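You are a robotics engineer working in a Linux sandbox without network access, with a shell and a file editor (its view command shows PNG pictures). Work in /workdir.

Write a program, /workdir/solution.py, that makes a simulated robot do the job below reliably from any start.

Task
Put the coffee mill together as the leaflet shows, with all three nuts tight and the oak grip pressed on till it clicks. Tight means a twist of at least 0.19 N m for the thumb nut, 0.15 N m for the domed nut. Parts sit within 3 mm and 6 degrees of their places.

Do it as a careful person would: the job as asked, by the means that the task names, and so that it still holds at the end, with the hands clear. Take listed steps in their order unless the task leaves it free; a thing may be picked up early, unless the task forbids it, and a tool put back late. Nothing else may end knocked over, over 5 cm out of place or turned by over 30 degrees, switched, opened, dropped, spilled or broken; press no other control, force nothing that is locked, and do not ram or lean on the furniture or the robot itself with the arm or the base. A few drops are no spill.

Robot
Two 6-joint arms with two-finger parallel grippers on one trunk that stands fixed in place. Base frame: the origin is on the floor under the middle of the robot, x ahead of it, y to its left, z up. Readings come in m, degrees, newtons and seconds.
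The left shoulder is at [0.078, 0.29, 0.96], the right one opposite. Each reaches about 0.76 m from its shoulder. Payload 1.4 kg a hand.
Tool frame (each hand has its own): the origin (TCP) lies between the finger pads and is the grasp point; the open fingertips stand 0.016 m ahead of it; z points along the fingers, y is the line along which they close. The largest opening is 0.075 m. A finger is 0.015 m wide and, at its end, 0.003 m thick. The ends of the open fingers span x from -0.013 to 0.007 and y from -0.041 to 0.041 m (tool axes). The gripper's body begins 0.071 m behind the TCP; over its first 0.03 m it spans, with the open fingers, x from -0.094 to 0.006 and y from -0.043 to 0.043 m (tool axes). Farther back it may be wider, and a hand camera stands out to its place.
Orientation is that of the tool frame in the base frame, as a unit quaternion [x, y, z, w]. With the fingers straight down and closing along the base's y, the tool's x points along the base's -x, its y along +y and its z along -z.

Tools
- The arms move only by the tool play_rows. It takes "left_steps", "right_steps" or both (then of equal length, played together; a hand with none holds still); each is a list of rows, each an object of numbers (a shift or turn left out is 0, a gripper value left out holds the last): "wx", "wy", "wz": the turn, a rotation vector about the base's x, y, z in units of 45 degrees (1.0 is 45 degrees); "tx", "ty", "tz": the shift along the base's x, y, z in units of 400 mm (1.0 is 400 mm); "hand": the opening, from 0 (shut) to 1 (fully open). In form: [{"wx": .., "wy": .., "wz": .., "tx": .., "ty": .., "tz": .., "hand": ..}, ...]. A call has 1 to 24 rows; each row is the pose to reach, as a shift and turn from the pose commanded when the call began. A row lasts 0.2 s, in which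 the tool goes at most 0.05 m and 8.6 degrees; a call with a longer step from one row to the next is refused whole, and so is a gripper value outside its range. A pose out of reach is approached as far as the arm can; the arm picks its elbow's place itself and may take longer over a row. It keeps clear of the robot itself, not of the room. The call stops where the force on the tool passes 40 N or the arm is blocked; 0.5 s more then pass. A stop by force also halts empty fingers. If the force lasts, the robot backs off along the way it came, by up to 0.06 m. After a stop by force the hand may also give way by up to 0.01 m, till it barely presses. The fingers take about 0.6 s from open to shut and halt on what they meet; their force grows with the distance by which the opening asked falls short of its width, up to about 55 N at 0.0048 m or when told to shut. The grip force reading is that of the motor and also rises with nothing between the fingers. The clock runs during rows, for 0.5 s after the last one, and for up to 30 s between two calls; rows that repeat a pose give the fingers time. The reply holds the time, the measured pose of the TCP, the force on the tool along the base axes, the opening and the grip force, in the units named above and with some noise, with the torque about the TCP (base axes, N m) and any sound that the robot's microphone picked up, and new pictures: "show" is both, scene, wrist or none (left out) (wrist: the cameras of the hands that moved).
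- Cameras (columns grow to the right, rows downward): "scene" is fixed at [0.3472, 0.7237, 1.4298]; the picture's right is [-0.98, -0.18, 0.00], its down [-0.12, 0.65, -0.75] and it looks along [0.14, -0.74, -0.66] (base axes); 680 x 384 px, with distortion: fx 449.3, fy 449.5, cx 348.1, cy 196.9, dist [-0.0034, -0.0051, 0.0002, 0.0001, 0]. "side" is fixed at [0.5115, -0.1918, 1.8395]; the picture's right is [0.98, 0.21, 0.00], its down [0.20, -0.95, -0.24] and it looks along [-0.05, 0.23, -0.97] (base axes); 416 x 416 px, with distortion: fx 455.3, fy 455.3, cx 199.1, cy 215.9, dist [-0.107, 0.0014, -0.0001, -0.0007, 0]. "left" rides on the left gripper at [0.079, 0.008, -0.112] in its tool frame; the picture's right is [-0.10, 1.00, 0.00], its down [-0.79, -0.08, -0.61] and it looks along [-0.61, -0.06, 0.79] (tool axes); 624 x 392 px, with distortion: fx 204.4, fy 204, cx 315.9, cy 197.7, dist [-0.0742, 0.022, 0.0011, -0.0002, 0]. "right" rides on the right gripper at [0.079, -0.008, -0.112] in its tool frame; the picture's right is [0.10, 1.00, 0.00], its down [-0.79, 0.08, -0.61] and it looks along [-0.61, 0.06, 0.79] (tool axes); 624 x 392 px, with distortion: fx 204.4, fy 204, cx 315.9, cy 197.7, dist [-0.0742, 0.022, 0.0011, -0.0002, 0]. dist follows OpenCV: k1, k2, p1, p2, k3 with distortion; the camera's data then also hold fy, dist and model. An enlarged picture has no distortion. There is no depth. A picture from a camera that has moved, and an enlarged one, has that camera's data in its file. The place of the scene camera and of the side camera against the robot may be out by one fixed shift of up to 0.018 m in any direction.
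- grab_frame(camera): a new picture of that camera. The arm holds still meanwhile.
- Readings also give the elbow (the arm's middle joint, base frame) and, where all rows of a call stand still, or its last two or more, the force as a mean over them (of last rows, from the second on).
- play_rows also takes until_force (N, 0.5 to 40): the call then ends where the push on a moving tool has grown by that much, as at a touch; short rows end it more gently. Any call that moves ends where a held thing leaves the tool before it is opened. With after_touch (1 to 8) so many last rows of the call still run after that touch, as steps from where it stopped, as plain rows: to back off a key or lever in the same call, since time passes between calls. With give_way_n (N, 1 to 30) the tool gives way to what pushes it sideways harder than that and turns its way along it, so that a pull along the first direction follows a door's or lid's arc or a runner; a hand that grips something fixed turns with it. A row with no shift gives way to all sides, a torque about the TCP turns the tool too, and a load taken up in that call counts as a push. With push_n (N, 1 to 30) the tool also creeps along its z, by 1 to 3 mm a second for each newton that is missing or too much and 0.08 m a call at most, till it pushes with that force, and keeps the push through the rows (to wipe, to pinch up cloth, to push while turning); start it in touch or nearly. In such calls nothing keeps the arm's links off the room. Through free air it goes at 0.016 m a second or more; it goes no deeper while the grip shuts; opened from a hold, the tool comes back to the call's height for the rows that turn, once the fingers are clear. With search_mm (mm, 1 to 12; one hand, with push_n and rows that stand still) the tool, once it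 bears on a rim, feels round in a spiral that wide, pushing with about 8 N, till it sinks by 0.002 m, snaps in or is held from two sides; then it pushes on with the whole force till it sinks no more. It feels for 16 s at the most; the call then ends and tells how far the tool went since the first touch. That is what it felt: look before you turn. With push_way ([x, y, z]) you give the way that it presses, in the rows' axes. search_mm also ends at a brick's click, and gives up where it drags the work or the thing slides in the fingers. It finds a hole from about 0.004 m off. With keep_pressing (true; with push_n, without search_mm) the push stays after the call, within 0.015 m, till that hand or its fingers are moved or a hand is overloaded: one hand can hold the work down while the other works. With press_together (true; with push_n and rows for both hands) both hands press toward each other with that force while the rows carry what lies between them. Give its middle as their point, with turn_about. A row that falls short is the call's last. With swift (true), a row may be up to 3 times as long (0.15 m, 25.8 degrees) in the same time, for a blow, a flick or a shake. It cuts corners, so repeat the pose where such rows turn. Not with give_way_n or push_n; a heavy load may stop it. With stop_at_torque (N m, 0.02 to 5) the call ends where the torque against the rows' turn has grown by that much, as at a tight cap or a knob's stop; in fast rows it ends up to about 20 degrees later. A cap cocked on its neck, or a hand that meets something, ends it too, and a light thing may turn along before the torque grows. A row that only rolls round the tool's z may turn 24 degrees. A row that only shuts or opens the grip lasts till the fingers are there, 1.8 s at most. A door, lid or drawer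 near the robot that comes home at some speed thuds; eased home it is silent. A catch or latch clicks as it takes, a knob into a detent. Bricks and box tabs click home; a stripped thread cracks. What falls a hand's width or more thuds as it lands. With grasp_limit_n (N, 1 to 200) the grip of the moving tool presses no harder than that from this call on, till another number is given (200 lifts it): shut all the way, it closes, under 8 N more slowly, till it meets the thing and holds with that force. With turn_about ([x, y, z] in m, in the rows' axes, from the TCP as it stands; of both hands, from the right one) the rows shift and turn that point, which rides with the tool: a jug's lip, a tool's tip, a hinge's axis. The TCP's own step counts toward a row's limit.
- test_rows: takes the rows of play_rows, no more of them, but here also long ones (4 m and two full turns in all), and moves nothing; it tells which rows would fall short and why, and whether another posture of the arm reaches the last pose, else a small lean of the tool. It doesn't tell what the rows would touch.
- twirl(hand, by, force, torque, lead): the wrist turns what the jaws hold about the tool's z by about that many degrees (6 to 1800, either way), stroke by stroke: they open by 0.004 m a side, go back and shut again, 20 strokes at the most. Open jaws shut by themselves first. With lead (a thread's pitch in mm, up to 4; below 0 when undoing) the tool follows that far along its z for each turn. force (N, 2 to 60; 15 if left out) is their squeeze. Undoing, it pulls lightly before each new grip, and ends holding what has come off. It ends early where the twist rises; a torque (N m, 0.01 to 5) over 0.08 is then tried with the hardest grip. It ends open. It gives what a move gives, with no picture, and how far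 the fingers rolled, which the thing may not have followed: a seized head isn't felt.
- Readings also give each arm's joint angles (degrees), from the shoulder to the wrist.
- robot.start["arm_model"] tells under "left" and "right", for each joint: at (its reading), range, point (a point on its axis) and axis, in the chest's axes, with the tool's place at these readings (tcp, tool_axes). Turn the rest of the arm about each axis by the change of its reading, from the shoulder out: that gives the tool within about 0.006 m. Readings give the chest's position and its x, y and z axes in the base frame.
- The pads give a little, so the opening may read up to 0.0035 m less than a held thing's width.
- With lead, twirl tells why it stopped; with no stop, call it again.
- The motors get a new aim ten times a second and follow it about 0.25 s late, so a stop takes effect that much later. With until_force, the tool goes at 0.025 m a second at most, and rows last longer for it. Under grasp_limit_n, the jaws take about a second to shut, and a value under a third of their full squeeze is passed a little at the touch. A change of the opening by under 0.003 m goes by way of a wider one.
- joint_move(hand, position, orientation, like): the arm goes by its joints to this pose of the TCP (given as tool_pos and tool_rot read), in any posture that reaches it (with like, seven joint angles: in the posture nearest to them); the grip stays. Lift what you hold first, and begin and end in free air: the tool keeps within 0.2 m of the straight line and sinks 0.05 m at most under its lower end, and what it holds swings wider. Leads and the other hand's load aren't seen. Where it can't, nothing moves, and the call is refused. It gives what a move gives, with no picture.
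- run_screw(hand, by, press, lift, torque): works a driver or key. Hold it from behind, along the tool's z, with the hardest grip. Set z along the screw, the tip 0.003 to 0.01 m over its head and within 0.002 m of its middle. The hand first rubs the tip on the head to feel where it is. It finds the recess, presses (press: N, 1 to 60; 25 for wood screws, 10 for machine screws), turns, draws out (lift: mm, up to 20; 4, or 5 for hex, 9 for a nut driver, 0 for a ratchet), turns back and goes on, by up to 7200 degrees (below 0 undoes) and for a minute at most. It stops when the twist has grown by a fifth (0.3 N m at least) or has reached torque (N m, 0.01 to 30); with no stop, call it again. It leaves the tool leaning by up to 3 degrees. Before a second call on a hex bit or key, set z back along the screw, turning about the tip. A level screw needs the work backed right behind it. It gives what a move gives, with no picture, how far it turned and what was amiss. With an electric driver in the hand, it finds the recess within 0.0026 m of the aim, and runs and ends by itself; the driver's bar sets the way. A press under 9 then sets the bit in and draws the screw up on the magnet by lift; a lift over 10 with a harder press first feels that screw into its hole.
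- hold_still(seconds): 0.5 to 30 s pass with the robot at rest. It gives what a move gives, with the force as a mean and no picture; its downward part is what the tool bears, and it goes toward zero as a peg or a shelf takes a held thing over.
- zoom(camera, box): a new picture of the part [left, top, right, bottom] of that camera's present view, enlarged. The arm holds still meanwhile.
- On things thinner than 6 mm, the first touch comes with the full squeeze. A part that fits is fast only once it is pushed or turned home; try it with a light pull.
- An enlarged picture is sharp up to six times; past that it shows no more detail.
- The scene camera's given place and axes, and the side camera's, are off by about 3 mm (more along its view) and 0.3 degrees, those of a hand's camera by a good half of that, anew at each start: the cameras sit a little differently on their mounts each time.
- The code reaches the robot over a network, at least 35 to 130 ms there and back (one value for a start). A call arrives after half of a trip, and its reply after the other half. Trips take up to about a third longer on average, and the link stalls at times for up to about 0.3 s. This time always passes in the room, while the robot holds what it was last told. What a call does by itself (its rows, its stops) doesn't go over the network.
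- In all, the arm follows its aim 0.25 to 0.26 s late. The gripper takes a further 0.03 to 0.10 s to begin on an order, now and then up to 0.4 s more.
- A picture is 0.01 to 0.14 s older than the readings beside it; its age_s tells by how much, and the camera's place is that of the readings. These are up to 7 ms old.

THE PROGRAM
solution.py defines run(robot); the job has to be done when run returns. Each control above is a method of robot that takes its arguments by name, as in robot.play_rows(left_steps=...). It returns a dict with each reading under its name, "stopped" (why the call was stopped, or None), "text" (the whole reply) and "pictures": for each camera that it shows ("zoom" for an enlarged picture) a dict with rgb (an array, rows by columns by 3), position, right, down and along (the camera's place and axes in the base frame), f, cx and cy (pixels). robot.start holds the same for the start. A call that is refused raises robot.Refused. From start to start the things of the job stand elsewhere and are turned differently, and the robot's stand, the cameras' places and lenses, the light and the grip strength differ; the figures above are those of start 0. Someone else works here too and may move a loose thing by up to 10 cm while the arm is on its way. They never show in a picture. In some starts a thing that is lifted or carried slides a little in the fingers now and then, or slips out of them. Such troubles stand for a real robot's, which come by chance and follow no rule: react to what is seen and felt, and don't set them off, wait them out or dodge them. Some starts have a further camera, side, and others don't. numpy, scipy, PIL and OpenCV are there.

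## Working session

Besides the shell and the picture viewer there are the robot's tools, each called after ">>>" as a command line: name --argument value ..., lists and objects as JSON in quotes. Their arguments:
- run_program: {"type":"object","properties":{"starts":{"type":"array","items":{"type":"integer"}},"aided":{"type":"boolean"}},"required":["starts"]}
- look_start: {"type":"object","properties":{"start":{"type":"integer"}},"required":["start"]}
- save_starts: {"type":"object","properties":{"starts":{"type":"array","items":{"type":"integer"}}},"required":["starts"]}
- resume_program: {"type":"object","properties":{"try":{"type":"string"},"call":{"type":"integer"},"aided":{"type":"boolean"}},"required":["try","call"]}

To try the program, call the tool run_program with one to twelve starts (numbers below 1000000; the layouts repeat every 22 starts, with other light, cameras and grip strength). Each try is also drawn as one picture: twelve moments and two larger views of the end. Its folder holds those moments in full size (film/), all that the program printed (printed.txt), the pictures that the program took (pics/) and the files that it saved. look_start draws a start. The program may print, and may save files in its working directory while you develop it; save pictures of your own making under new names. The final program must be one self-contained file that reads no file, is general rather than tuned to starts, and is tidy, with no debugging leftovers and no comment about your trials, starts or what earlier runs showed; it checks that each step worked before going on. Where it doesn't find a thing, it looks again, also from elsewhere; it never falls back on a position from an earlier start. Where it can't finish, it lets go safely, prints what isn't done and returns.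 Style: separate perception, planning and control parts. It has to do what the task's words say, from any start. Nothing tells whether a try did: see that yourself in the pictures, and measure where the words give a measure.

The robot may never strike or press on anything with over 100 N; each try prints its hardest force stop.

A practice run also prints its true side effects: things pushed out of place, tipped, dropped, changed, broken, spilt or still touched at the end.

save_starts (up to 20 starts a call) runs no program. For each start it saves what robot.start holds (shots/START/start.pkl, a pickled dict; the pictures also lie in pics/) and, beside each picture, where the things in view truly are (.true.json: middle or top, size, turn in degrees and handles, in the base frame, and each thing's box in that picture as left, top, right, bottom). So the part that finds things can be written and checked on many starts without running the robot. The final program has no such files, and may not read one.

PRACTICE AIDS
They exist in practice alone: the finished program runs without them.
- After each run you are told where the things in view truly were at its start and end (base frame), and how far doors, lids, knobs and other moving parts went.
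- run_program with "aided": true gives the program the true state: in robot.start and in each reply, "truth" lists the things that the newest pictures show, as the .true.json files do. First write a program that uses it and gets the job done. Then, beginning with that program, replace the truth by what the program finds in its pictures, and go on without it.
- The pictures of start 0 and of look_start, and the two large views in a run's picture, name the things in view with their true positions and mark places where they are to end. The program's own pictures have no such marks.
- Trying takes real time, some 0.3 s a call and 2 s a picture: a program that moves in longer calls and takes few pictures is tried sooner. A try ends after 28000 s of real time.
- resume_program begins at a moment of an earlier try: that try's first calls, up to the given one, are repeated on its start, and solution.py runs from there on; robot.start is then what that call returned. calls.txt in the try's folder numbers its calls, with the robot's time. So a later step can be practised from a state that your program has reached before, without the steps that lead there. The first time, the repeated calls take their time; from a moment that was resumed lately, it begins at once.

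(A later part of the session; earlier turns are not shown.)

```bash
cd /workdir; wc -l src/*.py dev/rig.py dev/dry.py dev/load.py; cat src/a_base.py src/b_shapes.py
```

```text
   189 src/a_base.py
   189 src/b_shapes.py
   174 src/c_parts.py
   227 src/d_vision.py
   212 src/e_calib.py
   108 src/f_detect.py
   377 src/g_plan.py
   139 src/h_arm.py
   459 src/i_skills.py
    74 src/j_job.py
    59 dev/rig.py
    39 dev/dry.py
    32 dev/load.py
  2278 total
from copy import copy
from functools import cache, cached_property
from itertools import combinations, islice, product

import cv2
import numpy as np
from scipy import ndimage, sparse
from scipy.linalg import block_diag
from scipy.spatial import ConvexHull, KDTree
from scipy.spatial.transform import Rotation

cv2.setNumThreads(1)

MM = 0.001
DEG = np.pi / 180
UP = np.array([0.0, 0.0, 1.0])
SIDES = ("left", "right")


class Trouble(Exception):
    """A step did not work out."""


# ======================================================================================
# Geometry
# ======================================================================================

def rot_x(a):
    c, s = np.cos(a), np.sin(a)
    return np.array([[1, 0, 0], [0, c, -s], [0, s, c]])


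def rot_y(a):
    c, s = np.cos(a), np.sin(a)
    return np.array([[c, 0, s], [0, 1, 0], [-s, 0, c]])


def rot_z(a):
    c, s = np.cos(a), np.sin(a)
    return np.array([[c, -s, 0], [s, c, 0], [0, 0, 1]])


def rot_exp(w):
    return cv2.Rodrigues(np.asarray(w, float))[0]


def rot_log(R):
    return Rotation.from_matrix(R).as_rotvec()


def wrap(a, period=2 * np.pi):
    return (a + period / 2) % period - period / 2


def unit(v):
    return v / np.maximum(np.linalg.norm(v, axis=-1, keepdims=True), 1e-12)


def norm(v):
    return float(np.linalg.norm(v))


def heading(a):
    return np.array([np.cos(a), np.sin(a), 0.0])


def carry(lever):
    """How a shift and turn about one point read about another, which lies at the lever from it."""
    return np.block([[np.eye(3), np.cross(np.eye(3), lever).T], [np.zeros((3, 3)), np.eye(3)]])


class Pose:
    """A rigid placement: rotation R and position p."""

    __slots__ = ("R", "p")

    def __init__(self, p=(0, 0, 0), R=None):
        self.p = np.array(p, float)
        self.R = np.eye(3) if R is None else R

    def __matmul__(self, other):
        return Pose(self.R @ other.p + self.p, self.R @ other.R)

    def __call__(self, points):
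        return np.asarray(points, float) @ self.R.T + self.p

    def inv(self):
        return Pose(-self.R.T @ self.p, self.R.T)

    def local(self, points):
        return (np.asarray(points, float) - self.p) @ self.R

    def moved(self, shift):
        return Pose(self.p + shift, self.R)

    def nudged(self, step):
        """Shifted by step[:3] and turned about its own origin by step[3:]."""
        return Pose(self.p + step[:3], rot_exp(step[3:]) @ self.R)

    def step_to(self, other):
        return np.r_[other.p - self.p, rot_log(other.R @ self.R.T)]

    @property
    def yaw(self):
        return float(np.arctan2(self.R[1, 0] - self.R[0, 1], self.R[0, 0] + self.R[1, 1]))

    @property
    def tilt(self):
        return float(np.arccos(np.clip(self.R[2, 2], -1, 1)))


def upright(p, yaw=0.0):
    return Pose(p, rot_z(yaw))


def tool_turn(azimuth, lean=0.0):
    """Fingers down, their tips leaning towards the azimuth, closing level and across it."""
    return rot_z(azimuth) @ rot_y(np.pi - lean)


class Kinematics:
    """One arm. Joints: azimuth, shoulder, elbow, wrist pitch, wrist swing, roll (radians)."""

    SHOULDER, UPPER, WRIST = 0.02, 0.264, 0.074
    FORE = np.array([-0.06, 0.0, 0.245])
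    TOOL = np.array([0.044, 0.0, 0.1662])

    def __init__(self, side, start):
        model = start["arm_model"][side]
        self.side = side
        self.sign = -1.0 if side == "left" else 1.0
        self.base = np.array([*model["point"][0][:2], round(start["chest position"][2], 3)])
        ends = np.array([self.from_reading(q) for q in np.array(model["range"]).T])
        self.low, self.high = ends.min(0), ends.max(0)

    def from_reading(self, q):
        s = self.sign
        return np.array([s * q[0], q[1], q[3], q[4], s * (q[5] - 90), s * q[6]]) * DEG

    def chain(self, q):
        """The tool's pose, and a point on each joint's axis with its direction."""
        turn = rot_z(q[0])
        shoulder = self.base + turn[:, 0] * self.SHOULDER
        elbow = shoulder + turn @ rot_y(q[1])[:, 2] * self.UPPER
        pitch = elbow + turn @ rot_y(q[1] + q[2]) @ self.FORE
        link = turn @ rot_y(q[1] + q[2] + q[3])
        wrist = pitch + link[:, 2] * self.WRIST
        R = link @ rot_x(q[4]) @ rot_z(q[5])
        points = np.array([self.base, shoulder, elbow, pitch, wrist, wrist])
        axes = np.array([UP, turn[:, 1], turn[:, 1], turn[:, 1], link[:, 0], R[:, 2]])
        return Pose(wrist + R @ self.TOOL, R), points, axes

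    def forward(self, q):
        return self.chain(q)[0]

    def jacobian(self, q):
        pose, points, axes = self.chain(q)
        return np.hstack([np.cross(axes, pose.p - points), axes]).T

    def inverse(self, pose):
        """Joint angles with the elbow up, or None where the arm is too short."""
        wrist = pose.p - pose.R @ self.TOOL - self.base
        azimuth = np.arctan2(wrist[1], wrist[0])
        M = rot_z(-azimuth) @ pose.R
        swing = -np.arcsin(np.clip(M[1, 2], -1, 1))
        pitch = np.arctan2(M[0, 2], M[2, 2]) % (2 * np.pi)
        roll = np.arctan2(M[1, 0], M[1, 1])
        out = np.hypot(wrist[0], wrist[1]) - self.SHOULDER - self.WRIST * np.sin(pitch)
        up = wrist[2] - self.WRIST * np.cos(pitch)
        fore = np.hypot(self.FORE[0], self.FORE[2])
        cos = (out ** 2 + up ** 2 - self.UPPER ** 2 - fore ** 2) / (2 * self.UPPER * fore)
        if abs(cos) > 1:
            return None
        bend = np.arccos(cos)
        shoulder = np.arctan2(out, up) - np.arctan2(fore * np.sin(bend), self.UPPER + fore * cos)
        elbow = bend - np.arctan2(self.FORE[0], self.FORE[2])
        return np.array([azimuth, shoulder, elbow, pitch - shoulder - elbow, swing, roll])

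    def joints(self, reply):
        """Joint angles, refined by the finer readings of the tool and the elbow."""
        q = self.from_reading(reply[self.side + "_joint angles"])
        tool = Pose(reply[self.side + "_tool_pos"], Rotation.from_quat(reply[self.side + "_tool_rot"]).as_matrix())
        pose, points, axes = self.chain(q)
        J = self.jacobian(q)
        elbow = np.cross(axes, points[2] - points).T * [1, 1, 0, 0, 0, 0]
        A = np.vstack([J[:3] / 1e-4, J[3:] / 1e-3, elbow / 1.5e-4, np.eye(6) / 6e-4])
        gap = pose.step_to(tool)
        b = np.r_[gap[:3] / 1e-4, gap[3:] / 1e-3, (reply[self.side + "_elbow"] - points[2]) / 1.5e-4, np.zeros(6)]
        return q + np.linalg.lstsq(A, b, rcond=None)[0]
from a_base import *


# ======================================================================================
# Shapes
# ======================================================================================

class Shape:
    """A rigid thing in its own frame, built in mm from turned and flat-sided solids.

    Its edges carry a weight that tells how surely they show in a picture."""

    def __init__(self):
        self.bands = np.zeros((0, 7))
        self.edges = np.zeros((0, 7))
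        self.brows = np.zeros((0, 14))
        self.hulls = []
        self.solids = []
        self.limbs = []

    def circle(self, r, z, weight=1.0, at=(0, 0), slopes=(), outline=0.0):
        """An edge; with the slopes (dr, dz) on both its sides, it has another weight where it is an outline."""
        a = np.linspace(0, 2 * np.pi, int(max(16, 3 * r)), endpoint=False)
        points = np.c_[at[0] + r * np.cos(a), at[1] + r * np.sin(a), np.full(len(a), z)] * MM
        edge = np.c_[points, -np.sin(a), np.cos(a), 0 * a, np.full(len(a), weight)]
        if outline > weight:
            normals = [np.c_[dz * np.cos(a), dz * np.sin(a), 0 * a - dr] for dr, dz in slopes]
            self.brows = np.r_[self.brows, np.c_[edge, np.hstack(normals), 0 * a + outline]]
        else:
            self.edges = np.r_[self.edges, edge]
        return self

    def line(self, corners, weight=1.0, step=3.0):
        corners = np.array(corners, float)
        for a, b in zip(corners, corners[1:]):
            n = int(max(3, norm(b - a) / step))
            points = (a + np.outer((np.arange(n) + 0.5) / n, b - a)) * MM
            self.edges = np.r_[self.edges, np.c_[points, np.tile([*unit(b - a), weight], (n, 1))]]
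        return self

    def frame(self, x, y, z, weight=1.0, step=3.0):
        return self.line([(x[i], y[j], z) for i, j in ((0, 0), (1, 0), (1, 1), (0, 1), (0, 0))], weight, step)

    def turned(self, profile, at=(0, 0), outline=0.5):
        """A solid of revolution: (r, z, edge weight) from the bottom, up the outside and back in."""
        for (r0, z0, _), (r1, z1, _) in zip(profile, profile[1:]):
            band = np.array([*at, r0, z0, r1, z1 + 0.01 * (z1 == z0)]) * MM
            self.bands = np.r_[self.bands, [[*band, outline * (z1 - z0 > 1.5)]]]
        for i, (r, z, weight) in enumerate(profile):
            if 0 < i < len(profile) - 1 and profile[i - 1][1] < z <= profile[i + 1][1] and r > 4:
                self.circle(r, z, weight, at, np.diff(np.array(profile[i - 1:i + 2])[:, :2], axis=0), outline)
            elif weight:
                self.circle(r, z, weight, at)
        a = np.linspace(0, 2 * np.pi, 24, endpoint=False)
        self.solids.append(MM * np.concatenate(
            [np.c_[at[0] + r * np.cos(a), at[1] + r * np.sin(a), 0 * a + z] for r, z, _ in profile]))
        return self

    def hull(self, corners):
        corners = np.array(corners, float) * MM
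        self.hulls.append(np.unique(np.round(ConvexHull(corners).equations, 7), axis=0))
        self.solids.append(corners)
        return self

    def block(self, x, y, z, top=0.0, sides=0.0, bottom=0.0):
        self.hull([(a, b, c) for a in x for b in y for c in z])
        for height, weight in ((z[1], top), (z[0], bottom)):
            if weight:
                self.frame(x, y, height, weight)
        if sides:
            for a in x:
                for b in y:
                    self.line([(a, b, z[0]), (a, b, z[1])], sides)
        return self

    def attach(self, shape, pose):
        self.limbs.append((shape, pose))
        self.solids += [pose(solid) for solid in shape.solids]
        return self

    @cached_property
    def corners(self):
        return np.concatenate(self.solids)

    @cached_property
    def centre(self):
        return (self.corners.min(0) + self.corners.max(0)) / 2

    @cached_property
    def radius(self):
        return float(np.linalg.norm(self.corners - self.centre, axis=1).max())

    @cached_property
    def skin(self):
        """Points over the surface of the solids, a few millimetres apart."""
        points = []
        for solid in self.solids:
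            for a, b, c in solid[ConvexHull(solid).simplices]:
                n = int(max(norm(b - a), norm(c - a), norm(c - b)) / (3 * MM)) + 1
                i, j = np.triu_indices(n + 1)
                points.append(a + np.outer(i / n, b - a) + np.outer((n - j) / n, c - a))
        points = np.concatenate(points)
        kept = np.unique(np.floor(points / (5 * MM)).astype(int), axis=0, return_index=True)[1]
        return np.concatenate([points[kept]] + [s[ConvexHull(s).vertices] for s in self.solids if len(s) < 20])

    def contour(self, eye):
        """The edges, with the outlines that the turned solids show to an eye."""
        sight = eye - self.brows[:, :3]
        grazed = (sight * self.brows[:, 7:10]).sum(1) * (sight * self.brows[:, 10:13]).sum(1) < 0
        brows = np.c_[self.brows[:, :6], np.where(grazed, self.brows[:, 13], self.brows[:, 6])]
        found = [self.edges, brows[brows[:, 6] > 0]]
        found += [Body(shape, pose).contour(eye) for shape, pose in self.limbs]
        for x, y, r0, z0, r1, z1, weight in self.bands[self.bands[:, 6] > 0]:
            away = np.hypot(eye[0] - x, eye[1] - y)
            cos = (r0 + (r1 - r0) / (z1 - z0) * (eye[2] - z0)) / max(away, 1e-6)
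            if abs(cos) > 0.95:
                continue
            n = int(max(2, (z1 - z0) / (2.5 * MM)))
            for side in (-1, 1):
                out = heading(np.arctan2(eye[1] - y, eye[0] - x) + side * np.arccos(cos))
                a, b = [x, y, z0] + r0 * out, [x, y, z1] + r1 * out
                points = a + np.outer((np.arange(n) + 0.5) / n, b - a)
                found.append(np.c_[points, np.tile([*unit(b - a), weight], (n, 1))])
        return np.concatenate(found)

    def hides(self, points, eye):
        """Which of the points lie behind this shape, seen from the eye."""
        rays = unit(eye - points)
        gap = self.centre - points
        along = np.maximum((gap * rays).sum(1), 0)
        near = np.flatnonzero(np.linalg.norm(gap - along[:, None] * rays, axis=1) < self.radius)
        hidden = np.zeros(len(points), bool)
        if not len(near):
            return hidden
        o, d = points[near], rays[near]
        for shape, pose in self.limbs:
            hidden[near] |= shape.hides(pose.local(o), pose.local(eye))
        far = np.linalg.norm(eye - o, axis=1)
        for planes in self.hulls:
            rate = d @ planes[:, :3].T
            t = -(o @ planes[:, :3].T + planes[:, 3] + 0.1 * MM) / np.where(np.abs(rate) < 1e-9, 1e-9, rate)
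            enter = np.where(rate < 0, t, 0).max(1)
            leave = np.where(rate >= 0, t, far[:, None]).min(1)
            hidden[near] |= (enter < leave) & (leave > 0.5 * MM)
        if len(self.bands):
            x, y, r0, z0, r1, z1, _ = self.bands.T
            slope = (r1 - r0) / (z1 - z0)
            ox, oy, r = o[:, :1] - x, o[:, 1:2] - y, r0 + slope * (o[:, 2:] - z0)
            rise = slope * d[:, 2:]
            A = (d[:, :2] ** 2).sum(1)[:, None] - rise ** 2 + 1e-12
            B = ox * d[:, :1] + oy * d[:, 1:2] - r * rise
            square = B ** 2 - A * (ox ** 2 + oy ** 2 - r ** 2)
            for sign in (-1, 1):
                t = (-B + sign * np.sqrt(np.maximum(square, 0))) / A
                s = (o[:, 2:] + t * d[:, 2:] - z0) / (z1 - z0)
                hidden[near] |= ((square > 0) & (s >= 0) & (s <= 1) & (t > 0.7 * MM) & (t < far[:, None])).any(1)
        return hidden


class Body:
    """A shape at a pose."""

    def __init__(self, shape, pose):
        self.shape, self.pose = shape, pose

    @property
    def centre(self):
        return self.pose(self.shape.centre)

    def contour(self, eye):
        edges = self.shape.contour(self.pose.local(eye))
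        return np.c_[self.pose(edges[:, :3]), edges[:, 3:6] @ self.pose.R.T, edges[:, 6]]


def finger(sign):
    corners = [(-7, 0, 17), (5.5, 0, 17), (-7, 3, 17), (5.5, 3, 17), (7.5, 0, 0), (7.5, 0, -70), (7.5, 25, -70),
               (7.5, 25, -45), (-94, 0, -62), (-94, 0, -70), (-94, 20, -70)]
    return Shape().hull(np.array(corners) * [1, sign, 1])


FINGERS = {sign: finger(sign) for sign in (-1, 1)}
PALM = (Shape().block((-95, 8), (-46, 46), (-90, -66)).block((-95, -70), (-20, 20), (-120, -90))
        .turned([(0, -200, 0), (30, -200, 0), (30, -90, 0), (0, -90, 0)], at=(-44, 0)))
CAMERA = Shape().block((68, 104), (-22, 22), (-140, -104)).block((-16, 68), (-12, 12), (-140, -118))
CHEST = Body(Shape().block((0, 166), (-430, 430), (793, 862)), Pose())


def gripper(tool, opening):
    return [Body(PALM, tool)] + [Body(shape, tool @ Pose([0, sign * opening / 2, 0])) for sign, shape in FINGERS.items()]
```

```bash
cd /workdir; cat src/c_parts.py src/d_vision.py
```

```text
from b_shapes import *


# ======================================================================================
# The parts of the mill (mm; each origin lies at the middle of the foot)
# ======================================================================================

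TABLE = 0.74
LEDGE, LINTEL, POCKET, LID, STUD_TIP = 13.4, 55.3, 78.2, 87.5, 152.8
STUDS = (-54, 54)
PIN = 87.3


def box_shape():
    shape = Shape().block((-73.8, 73.8), (-77, 73.8), (0, LEDGE), 0.7, 0.5, 0.4).block((-45, 45), (55, 65), (LEDGE, LINTEL))
    shape.frame((-65, 65), (-65, 65), LID).circle(24.35, LID).circle(4.15, POCKET + 0.7)
    shape.turned([(34.5, LID, 0), (24.35, LID, 0), (24.35, POCKET, 0), (0, POCKET, 0)])
    shape.line([(-45, -65, LEDGE), (-45, -65, LINTEL), (45, -65, LINTEL), (45, -65, LEDGE)], 0.7)
    shape.line([(x, y, LEDGE) for x, y in ((-45, -65), (-65, -65), (-65, 65), (65, 65), (65, -65), (45, -65))], 0.3)
    shape.line([(x, -65.4, z) for x, z in ((-28, 67), (28, 67), (28, 82.1), (-28, 82.1), (-28, 67))])
    for k in (-1, 1):
        shape.block((45 * k, 65 * k), (-65, 65), (LEDGE, LINTEL))
        shape.block((25.3 * k, 65 * k), (-65, 65), (LINTEL, LID)).block((-65, 65), (25.3 * k, 65 * k), (LINTEL, LID))
        for y in (-65, 65):
            shape.line([(65 * k, y, LEDGE), (65 * k, y, LID)], 0.7)
        shape.line([(x, y * k, LID) for x, y in ((-4.5, 24.3), (-4.5, 29.4), (4.5, 29.4), (4.5, 24.3))], 1, 1)
        shape.frame((-10.7, 10.7), (11.6 * k, 17.2 * k), POCKET + 0.7, 1, 2)
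    for x in STUDS:
        shape.turned([(2.8, LID, 0), (2.8, 138, 1), (3, 138.1, 0), (3, 151.1, 0), (2, STUD_TIP, 1), (0, STUD_TIP, 0)], (x, 0), 1)
    return shape


def drawer_shape():
    shape = Shape().block((-50, 50), (-7.5, 0), (0, 46), 1, 0.5, 0.5).block((-37.7, 37.7), (0, 115.6), (0, 4.5))
    shape.block((-37.7, 37.7), (0, 7.1), (0, 40.1)).block((-37.7, 37.7), (109.7, 116.1), (0, 40.1))
    shape.frame((-37.7, 37.7), (7.1, 109.7), 40.1, 0.8).frame((-37.7, 37.7), (7.1, 109.7), 4.5, 0.2)
    shape.line([(-40, 116.2, 40.1), (40, 116.2, 40.1)], 0.7).line([(-40, 117.1, 0), (40, 117.1, 0)], 0.3)
    for k in (-1, 1):
        shape.block((37.7 * k, 44.7 * k), (0, 115.6), (0, 40.1))
        shape.line([(44.7 * k, 0, 40.1), (44.7 * k, 111, 40.1)]).line([(44.7 * k, 0, 0), (44.7 * k, 111, 0)], 0.5)
    knob = Shape().turned([(0, 0, 0), (3.75, 0, 0), (3.75, 7.6, 0)], outline=1)
    knob.turned([(0, 7.6, 0), (8.5, 7.6, 1), (8.5, 18.9, 0.7), (5, 21.8, 0.5), (0, 21.8, 0)], outline=1)
    return shape.attach(knob, Pose(np.array([0, -7.5, 22]) * MM, rot_x(np.pi / 2)))


def ring_shape():
    shape = Shape().turned([(15.95, 0, 0.7), (21.1, 0, 0.2), (24.03, 1.95, 0.3), (24.03, 19.1, 1), (23, 20.1, 0.4),
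                            (20.42, 20.1, 1), (15.95, 0, 0)])
    for k in (-1, 1):
        shape.block((-3.95, 3.95), (23.6 * k, 28.7 * k), (2, 8.4))
        shape.line([(x, y * k, 8.4) for x, y in ((-3.95, 23.7), (-3.95, 28.7), (3.95, 28.7), (3.95, 23.7))], 1, 1)
        for x in (-3.95, 3.95):
            shape.line([(x, 28.7 * k, 2), (x, 28.7 * k, 8.4)], 0.7, 1).line([(x, 23.7 * k, 2), (x, 23.7 * k, 8.4)], 0.5, 1)
    return shape


def tube(radius, bore, height, chamfer):
    return Shape().turned([(bore, 0, 0.3), (radius - 0.3, 0, 0.6), (radius, 0.4, 0), (radius, height - chamfer, 0.5),
                           (radius - 0.6, height, 1), (bore, height, 1), (bore, 0, 0)])


def spindle_shape():
    shape = Shape().turned([(0, 0, 0), (2.5, 0, 0), (4.05, 2, 0), (4.05, 15.8, 0), (14.35, 15.8, 0.7), (8.05, 35.6, 0.7), (0, 35.6, 0)], outline=1)
    shape.turned([(6, 35.6, 0.5), (6, 122.2, 0.5), (5.5, 122.7, 0.5), (0, 122.7, 0)], outline=1)
    shape.block((-3.4, 3.4), (-3.4, 3.4), (122.7, 132.2), 1, 1, 0.5)
    return shape.turned([(2.95, 132.2, 0), (2.95, 143.8, 0), (2, 145, 0.7), (0, 145, 0)], outline=1)


class Grasp:
    """The tool's pose in a part's frame, the width between the fingers, and how little it is liked."""

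    def __init__(self, tool, width, cost):
        self.tool, self.width, self.cost = tool, width, cost


def pinches(tips, width, azimuths=(0,), leans=range(-30, 51, 10), slant=0, cost=0.0):
    """Grasps whose fingertips reach down to a point (mm, degrees)."""
    grasps = []
    for azimuth in azimuths:
        R = rot_x(slant * DEG) @ tool_turn(azimuth * DEG)
        for lean in np.array(leans) * DEG:
            pad = np.array(tips) - R[:, 2] * (7 * np.cos(lean) + 6 * abs(np.sin(lean)))
            grasps.append(Grasp(Pose(pad * MM, R @ rot_y(-lean)) @ Pose([0, 0, -10 * MM]), width * MM, cost))
    return grasps


class Kind:
    """A sort of part. It looks the same in so many turns about its axis, and is held with a squeeze (N)."""

    ROUND = 24

    def __init__(self, name, shape, grasps=(), turns=ROUND, squeeze=20, count=1):
        self.name, self.shape, self.grasps = name, shape, grasps
        self.turns, self.squeeze, self.count = turns, squeeze, count

    def alike(self, pose):
        return [pose @ upright((0, 0, 0), 2 * np.pi * k / self.turns) for k in range(self.turns)]


class Thing(Body):
    def __init__(self, kind, pose):
        super().__init__(kind.shape, pose)
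        self.kind = kind


ALONG, ACROSS = (0, 180), (90, 270)
MILD = range(-20, 31, 10)
BOX = Kind("box", box_shape(), [
    grasp for azimuth in range(0, 360, 90) for k in (-1, 1)
    for grasp in pinches(rot_z(azimuth * DEG) @ [-3, 43.5 * k, 77], 43, [azimuth], range(-10, 41, 10))], 1, 200)
DRAWER = Kind("drawer", drawer_shape(), (
    pinches((0, -0.2, 27), 14.6, ALONG, MILD) + pinches((0, 113, 22), 7, ALONG, MILD, cost=0.5)
    + pinches((41.2, 45, 22), 7, ACROSS, MILD, cost=0.2) + pinches((-41.2, 45, 22), 7, ACROSS, MILD, cost=0.2)), 1, 200)
RACK = Kind("rack", Shape().block((-24, 124), (-26.5, 26.5), (0, 20), 1, 0.5, 0.7)
            .circle(8, 20, 0.7, (50, 0)).circle(8, 20, 0.7, (100, 0)), turns=1)
RING = Kind("ring burr", ring_shape(), [grasp for azimuth in range(0, 180, 15) for grasp in pinches(
    (0, 0, 12), 47, [azimuth], MILD, cost=0.5 * np.cos(azimuth * DEG) ** 8)], 2, 35)
SPINDLE = Kind("spindle", spindle_shape(), pinches((0, 0, 97), 12, range(0, 90, 15), range(-30, 61, 10)), 4, 200)
SPACER = Kind("spacer", tube(7.45, 3.3, 42.2, 0.5), pinches((0, 0, 20), 15), count=2)
HOPPER = Kind("hopper", Shape().turned([(25.8, 0, 0.5), (28.9, 0, 0.5), (28.9, 10.7, 0.5), (43.05, 41, 1), (39.72, 41, 1),
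                                        (21.4, 10.6, 0.7), (25.8, 9, 0), (25.8, 0, 0)]),
              pinches((0, 34.8, 28.6), 4.5, ALONG, range(-30, 41, 10), slant=-28), squeeze=200)
BRIDGE = Kind("bridge", Shape().block((-66, 66), (-12, 12), (0, 11.9), 1, 0.3, 0.7)
              .turned([(6.35, 11.9, 0), (10.55, 11.9, 0.7), (10.55, 16, 1), (6.35, 16, 1), (6.35, 11.9, 0)])
              .circle(3.6, 11.9, 1, (STUDS[0], 0)).circle(3.6, 11.9, 1, (STUDS[1], 0)),
              [grasp for x in (0, -18, 18, -40) for grasp in pinches((x, 0, 2.5), 24, cost=(x / 35) ** 2)], 2, 200)
NUT = Kind("thumb nut", tube(11.95, 3.35, 12.05, 1.15), pinches((0, 0, 3), 24.5), count=2)
SPRING = Kind("spring", Shape().turned([(7.6, 0, 0), (8.5, 0.4, 0.5), (8.9, 1.3, 0), (8.9, 14.7, 0), (8.5, 15.6, 0), (7.6, 16, 0),
                                        (6.8, 15.6, 0.3), (6.3, 14.7, 0), (6.3, 1.3, 0), (7.6, 0, 0)], outline=1),
              pinches((0, 0, 7), 18), squeeze=15)
WHEEL = Kind("grind wheel", tube(20.47, 6.46, 12.1, 0.85), pinches((0, 0, 3), 41))
COLLAR = Kind("collar", tube(13.07, 6.47, 10.1, 0.5), pinches((0, 0, 2.5), 26))
CRANK = Kind("crank", Shape().block((-11.1, 97), (-9.5, 9.5), (0, 11.5), 1, 0.3, 0.7).frame((-4, 4), (-4, 4), 11.5, 1, 1.5)
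             .turned([(4, 11.5, 0.3), (4, 33, 0), (2.65, 34.7, 1), (0, 34.7, 0)], (PIN, 0), 1),
             [grasp for x in (15, 35, 60) for grasp in pinches((x, 0, 2.5), 19, ALONG, cost=((x - 30) / 35) ** 2)], 1, 200)
DOME = Kind("domed nut", Shape().turned([(0, 0, 0), (12.4, 0.3, 0.5), (12.4, 13.5, 0.5), (11.1, 15, 0.7), (10.6, 17, 0), (9.2, 19.8, 0),
                                         (5.6, 22.1, 0), (3, 23, 0), (0, 23.4, 0)], outline=1), pinches((0, 0, 3), 24.8))
GRIP = Kind("oak grip", Shape().turned([(0, 0, 0), (10.57, 0, 0.7), (12.18, 8.3, 0), (13.5, 16.6, 0), (13.42, 24, 0.7), (13.3, 29.8, 0),
                                        (10.98, 35.15, 0.7), (0, 36.4, 0)], outline=1), pinches((0, 0, 14), 26.6), squeeze=200)
KINDS = (BOX, DRAWER, RACK, HOPPER, BRIDGE, CRANK, RING, WHEEL, SPINDLE, GRIP, NUT, COLLAR, DOME, SPRING, SPACER)

STUD_PAIR = Shape()
for stud in STUDS:
    STUD_PAIR.turned([(3, LID, 0), (3, STUD_TIP, 0), (0, STUD_TIP, 0)], (stud, 0))
DRAWER_PUSHES = pinches((0, -33, 14), 0, ALONG, range(-20, 41, 10))


class Seat:
    """Where a part belongs in the box's frame (mm).

    Its foot comes down from over everything, finds an opening at each gate, and is let go at rest."""

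    def __init__(self, kind, place, gates=(), over=0, rest=None, play=0.6, twist=0.0):
        self.kind, self.pose = kind, Pose(np.array(place) * MM)
        self.gates, self.over = np.array(gates) * MM, max((over, *gates)) * MM
        self.rest, self.play, self.twist = (rest or place[2]) * MM, play * MM, twist


SHOULDER, SQUARE, SPINDLE_TIP = 184.5, 194, 206.8
SEATS = (
    Seat(DRAWER, (0, -65, LEDGE)),
    Seat(RING, (0, 0, POCKET), [LID], play=0.7),
    Seat(SPINDLE, (0, 0, 61.8), [POCKET], over=98.3),
    *(Seat(SPACER, (x, 0, LID), [STUD_TIP]) for x in STUDS),
    Seat(HOPPER, (0, 0, LID), [98.3], over=SPINDLE_TIP, play=1.0),
    Seat(BRIDGE, (0, 0, 129.6), [SHOULDER, STUD_TIP], over=SPINDLE_TIP),
    *(Seat(NUT, (x, 0, 141.5), [STUD_TIP], rest=147, twist=0.29) for x in STUDS),
    Seat(SPRING, (0, 0, 145.5), [SHOULDER], over=SPINDLE_TIP),
    Seat(WHEEL, (0, 0, 161.5), [SHOULDER], over=SPINDLE_TIP),
    Seat(COLLAR, (0, 0, 173.5), [SHOULDER], over=SPINDLE_TIP),
    Seat(CRANK, (0, 0, SHOULDER), [SPINDLE_TIP, SQUARE]),
    Seat(DOME, (0, 0, 196), [SPINDLE_TIP], rest=201, twist=0.28),
    Seat(GRIP, (PIN, 0, 196), [219], rest=203),
)
from c_parts import *


# ======================================================================================
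# Perception: pictures and the fitting of shapes to them
# ======================================================================================

def camera_pose(picture):
    u, _, vt = np.linalg.svd(np.column_stack([picture["right"], picture["down"], picture["along"]]))
    return Pose(picture["position"], u @ vt)


class View:
    """A picture without distortion, the pose of its camera, and the bodies that ride with it."""

    def __init__(self, rgb, f, centre, pose, riders=()):
        self.rgb, self.f, self.centre, self.pose, self.riders = rgb, f, np.array(centre), pose, riders
        self.size = np.array(rgb.shape[1::-1])

    @classmethod
    def of(cls, picture, pose, riders=()):
        rgb, f, cx, cy = np.ascontiguousarray(picture["rgb"]), picture["f"], picture["cx"], picture["cy"]
        if np.any(picture.get("dist", 0)):
            K = np.array([[f, 0, cx], [0, picture.get("fy", f), cy], [0, 0, 1]])
            maps = cv2.initUndistortRectifyMap(K, np.array(picture["dist"], float), None,
                                               np.array([[f, 0, cx], [0, f, cy], [0, 0, 1]]), rgb.shape[1::-1], cv2.CV_32FC1)
            rgb = cv2.remap(rgb, *maps, cv2.INTER_CUBIC, borderMode=cv2.BORDER_REPLICATE)
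        return cls(rgb, f, (cx, cy), pose, riders)

    def move_to(self, pose):
        change = pose @ self.pose.inv()
        self.pose, self.riders = pose, [Body(body.shape, change @ body.pose) for body in self.riders]

    def shrunk(self, k):
        if k == 1:
            return self
        w, h = self.size // k
        rgb = cv2.resize(self.rgb[:h * k, :w * k], (w, h), interpolation=cv2.INTER_AREA)
        return View(rgb, self.f / k, (self.centre + 0.5) / k - 0.5, self.pose, self.riders)

    def project(self, points):
        c = self.pose.local(points)
        return c[..., :2] / np.maximum(c[..., 2:], 1e-3) * self.f + self.centre

    def rays(self, pixels):
        c = (np.asarray(pixels, float) - self.centre) / self.f
        return unit(np.concatenate([c, np.ones_like(c[..., :1])], -1)) @ self.pose.R.T

    def inside(self, pixels, margin=0):
        return ((pixels >= margin) & (pixels <= self.size - 1 - margin)).all(-1)

    def scale(self, point):
        """Pixels for a metre at that point."""
        return self.f / max(self.pose.local(point)[2], 0.02)

    def flow(self, points):
        """How the pixels move as the points do."""
        c = self.pose.local(points)
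        depth = np.maximum(c[:, 2], 1e-3)[:, None, None]
        return self.f / depth * (self.pose.R.T[:2] - c[:, :2, None] / depth * self.pose.R.T[2])

    def sees(self, points, bodies):
        seen = self.inside(self.project(points), 2)
        for body in [*self.riders, *bodies]:
            if seen.any():
                seen[seen] = ~body.shape.hides(body.pose.local(points[seen]), body.pose.local(self.pose.p))
        return seen

    def sample(self, pixels):
        pixels = pixels.astype(np.float32)
        return cv2.remap(self.rgb.astype(np.float32), pixels[..., 0], pixels[..., 1], cv2.INTER_CUBIC,
                         borderMode=cv2.BORDER_REPLICATE)

    @cached_property
    def field(self):
        return edge_field(self.rgb)


def edge_field(rgb):
    """The strength of the edges, levelled off, times the cosine and sine of twice their direction."""
    image = cv2.GaussianBlur(rgb.astype(np.float32), (0, 0), 0.7)
    gx, gy = cv2.Sobel(image, -1, 1, 0, scale=1 / 8), cv2.Sobel(image, -1, 0, 1, scale=1 / 8)
    add = np.ones((1, 3), np.float32)
    c, s = cv2.transform(gx * gx - gy * gy, add), cv2.transform(2 * gx * gy, add)
    return np.dstack([c, s]) / (cv2.magnitude(c, s) + 60)[..., None]


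def splat(pixels, values, size):
    """An image with the values spread at the pixels."""
    image = np.zeros((size[1] + 1, size[0] + 1, values.shape[1]), np.float32)
    low = np.floor(pixels).astype(int)
    for step in ((0, 0), (0, 1), (1, 0), (1, 1)):
        share = np.prod(1 - np.abs(pixels - low - step), axis=1)
        np.add.at(image, (low[:, 1] + step[1], low[:, 0] + step[0]), values * share[:, None])
    return image


class Outline:
    """The edge points of some bodies that a view shows."""

    def __init__(self, bodies, view, others=()):
        rows = np.concatenate([body.contour(view.pose.p) for body in bodies])
        rows = rows[view.sees(rows[:, :3], [*bodies, *others])]
        self.points, self.pixels, self.flow = rows[:, :3], view.project(rows[:, :3]), view.flow(rows[:, :3])
        along = np.einsum("nij,nj->ni", self.flow, rows[:, 3:6])
        length = np.linalg.norm(along, axis=1) / np.maximum(np.linalg.norm(self.flow, axis=(1, 2)), 1e-9)
        self.weight = rows[:, 6] * np.clip(2 * length, 0, 1)
        self.tangent = unit(along)
        self.normal = self.tangent[:, ::-1] * [1, -1]

    def template(self):
        x, y = self.normal.T
        return np.c_[x * x - y * y, 2 * x * y] * (self.weight / self.weight.sum())[:, None]

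    def jacobian(self, pivot):
        """How far each point moves across its edge with a shift, and a turn about the pivot."""
        across = np.einsum("ni,nij->nj", self.normal, self.flow)
        return np.c_[across, np.cross(self.points - pivot, across)]

    def peaks(self, view, reach):
        """Places and strengths of the edges that the picture shows across each point."""
        steps = np.arange(-reach - 1, reach + 1.1, 0.5)
        across = self.pixels[:, None] + steps[:, None] * self.normal[:, None]
        strips = view.sample(np.concatenate([across + k * self.tangent[:, None] for k in (-1.2, 0, 1.2)], 1))
        profile = strips.reshape(len(across), 3, len(steps), 3).mean(1)
        rise = np.linalg.norm(profile[:, 2:] - profile[:, :-2], axis=2)
        before, here, after = rise[:, :-2], rise[:, 1:-1], rise[:, 2:]
        peak = (here >= before) & (here > after)
        place = steps[2:-2] + 0.25 * (after - before) / np.maximum(2 * here - before - after, 1e-6)
        return np.where(peak, place, 1e3), np.where(peak, here ** 2 / (here ** 2 + 8.0 ** 2), 0)


def spread(shift, turn, R=np.eye(3), lever=(0, 0, 0)):
    """Covariance of a pose from its errors along (mm) and about (degrees) axes R, from which it lies at the lever."""
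    cov = np.zeros((6, 6))
    cov[:3, :3] = R @ np.diag((np.ones(3) * shift * MM) ** 2) @ R.T
    cov[3:, 3:] = R @ np.diag((np.ones(3) * turn * DEG) ** 2) @ R.T
    return carry(lever) @ cov @ carry(lever).T


class Fit:
    """The pose of a group of bodies, drawn from a first guess towards the edges in pictures.

    The quality is the share of the expected edges that were met."""

    def __init__(self, bodies, cov, others=()):
        self.guess = self.pose = bodies[0].pose
        self.members = [(body.shape, self.pose.inv() @ body.pose) for body in bodies]
        self.prior, self.cov, self.others = cov, cov, others
        self.quality = self.shown = 0.0

    @property
    def bodies(self):
        return [Body(shape, self.pose @ pose) for shape, pose in self.members]

    def slide(self, view):
        """Shift the outline over the picture to where it matches best."""
        outline = Outline(self.bodies, view, self.others)
        if outline.weight.sum() < 3:
            return self
        flow = view.flow(outline.points.mean(0)[None])[0]
        cov = flow @ self.prior[:3, :3] @ flow.T
        reach = int(3 * np.sqrt(np.linalg.eigvalsh(cov)[-1])) + 2
        low = np.floor(outline.pixels.min(0)).astype(int)
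        size = np.ceil(outline.pixels.max(0)).astype(int) - low + 1
        field = cv2.copyMakeBorder(view.field, reach, reach + 2, reach, reach + 2, cv2.BORDER_CONSTANT)
        field = field[low[1]:low[1] + size[1] + 1 + 2 * reach, low[0]:low[0] + size[0] + 1 + 2 * reach]
        score = cv2.matchTemplate(field, splat(outline.pixels - low, outline.template(), size), cv2.TM_CCORR)
        shifts = np.dstack(np.meshgrid(*[np.arange(-reach, reach + 1)] * 2))
        score = score - 0.008 * np.einsum("yxi,ij,yxj->yx", shifts, np.linalg.inv(cov + np.eye(2)), shifts)
        best = shifts[np.unravel_index(score.argmax(), score.shape)]
        self.pose = self.pose.moved(self.prior[:3, :3] @ flow.T @ np.linalg.solve(cov, best))
        return self

    def refine(self, views, reach=4, rounds=2):
        stiffness = np.linalg.inv(self.prior)
        for slack in np.geomspace(reach / 2, 0.9, rounds):
            outlines = [(Outline(self.bodies, view, self.others), view) for view in views]
            outlines = [(o, view) for o, view in outlines if o.weight.sum() > 2]
            if not outlines:
                self.quality = self.shown = 0.0
                return self
            J = np.concatenate([o.jacobian(self.pose.p) for o, _ in outlines])
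            weight = np.concatenate([o.weight for o, _ in outlines])
            place, strength = (np.concatenate(x) for x in zip(*[o.peaks(view, reach) for o, view in outlines]))
            trust = weight / weight.sum() * min(weight.sum(), 40) / 0.3 ** 2
            gone, step, rows = self.guess.step_to(self.pose), np.zeros(6), np.arange(len(J))
            for width in np.geomspace(slack, max(slack / 2, 0.7), 5):
                pull = strength / (1 + ((place - (J @ step)[:, None]) / width) ** 2) ** 2
                chosen = pull.argmax(1)
                w = trust * pull[rows, chosen]
                H = J.T * w @ J + stiffness
                step = np.linalg.solve(H, J.T @ (w * place[rows, chosen]) - stiffness @ gone)
            met = (strength * np.exp(-0.5 * (place - (J @ step)[:, None]) ** 2)).max(1)
            self.pose, self.cov = self.pose.nudged(step), np.linalg.inv(H)
            self.quality, self.shown = float(met @ weight / weight.sum()), float(weight.sum())
        return self

    @property
    def merit(self):
        gone = self.guess.step_to(self.pose)
        return self.quality - 0.004 * gone @ np.linalg.solve(self.prior, gone)

    def starts(self, scale):
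        """Turns away from the guess that the prior allows and that would lead to other edges."""
        radius = self.bodies[0].shape.radius
        sizes, axes = np.linalg.eigh(self.prior[3:, 3:])
        steps = [np.zeros(6)]
        for size, axis in zip(np.sqrt(sizes), axes.T):
            count = min(int(size * radius * scale / 1.5), 4)
            steps += [self.prior[:, 3:] @ axis / size * 2 * k / max(count, 1.3) for k in range(-count, count + 1) if k]
        return steps

    def locate(self, view):
        """Search a coarse copy of the picture, then refine in ever finer ones. Returns the best fit."""
        first = self.bodies[0]
        k = int(np.clip(first.shape.radius * view.scale(first.centre) / 35, 1, 4))
        levels = [view.shrunk(level) for level in sorted({k, max(k // 2, 1), 1}, reverse=True)]
        fits = []
        for step in self.starts(levels[0].scale(first.centre)):
            fit = copy(self)
            fit.pose = self.pose.nudged(step)
            fit.slide(levels[0])
            for level in levels:
                fit.refine([level])
            fits.append(fit)
        return max(fits, key=lambda fit: fit.merit)
```

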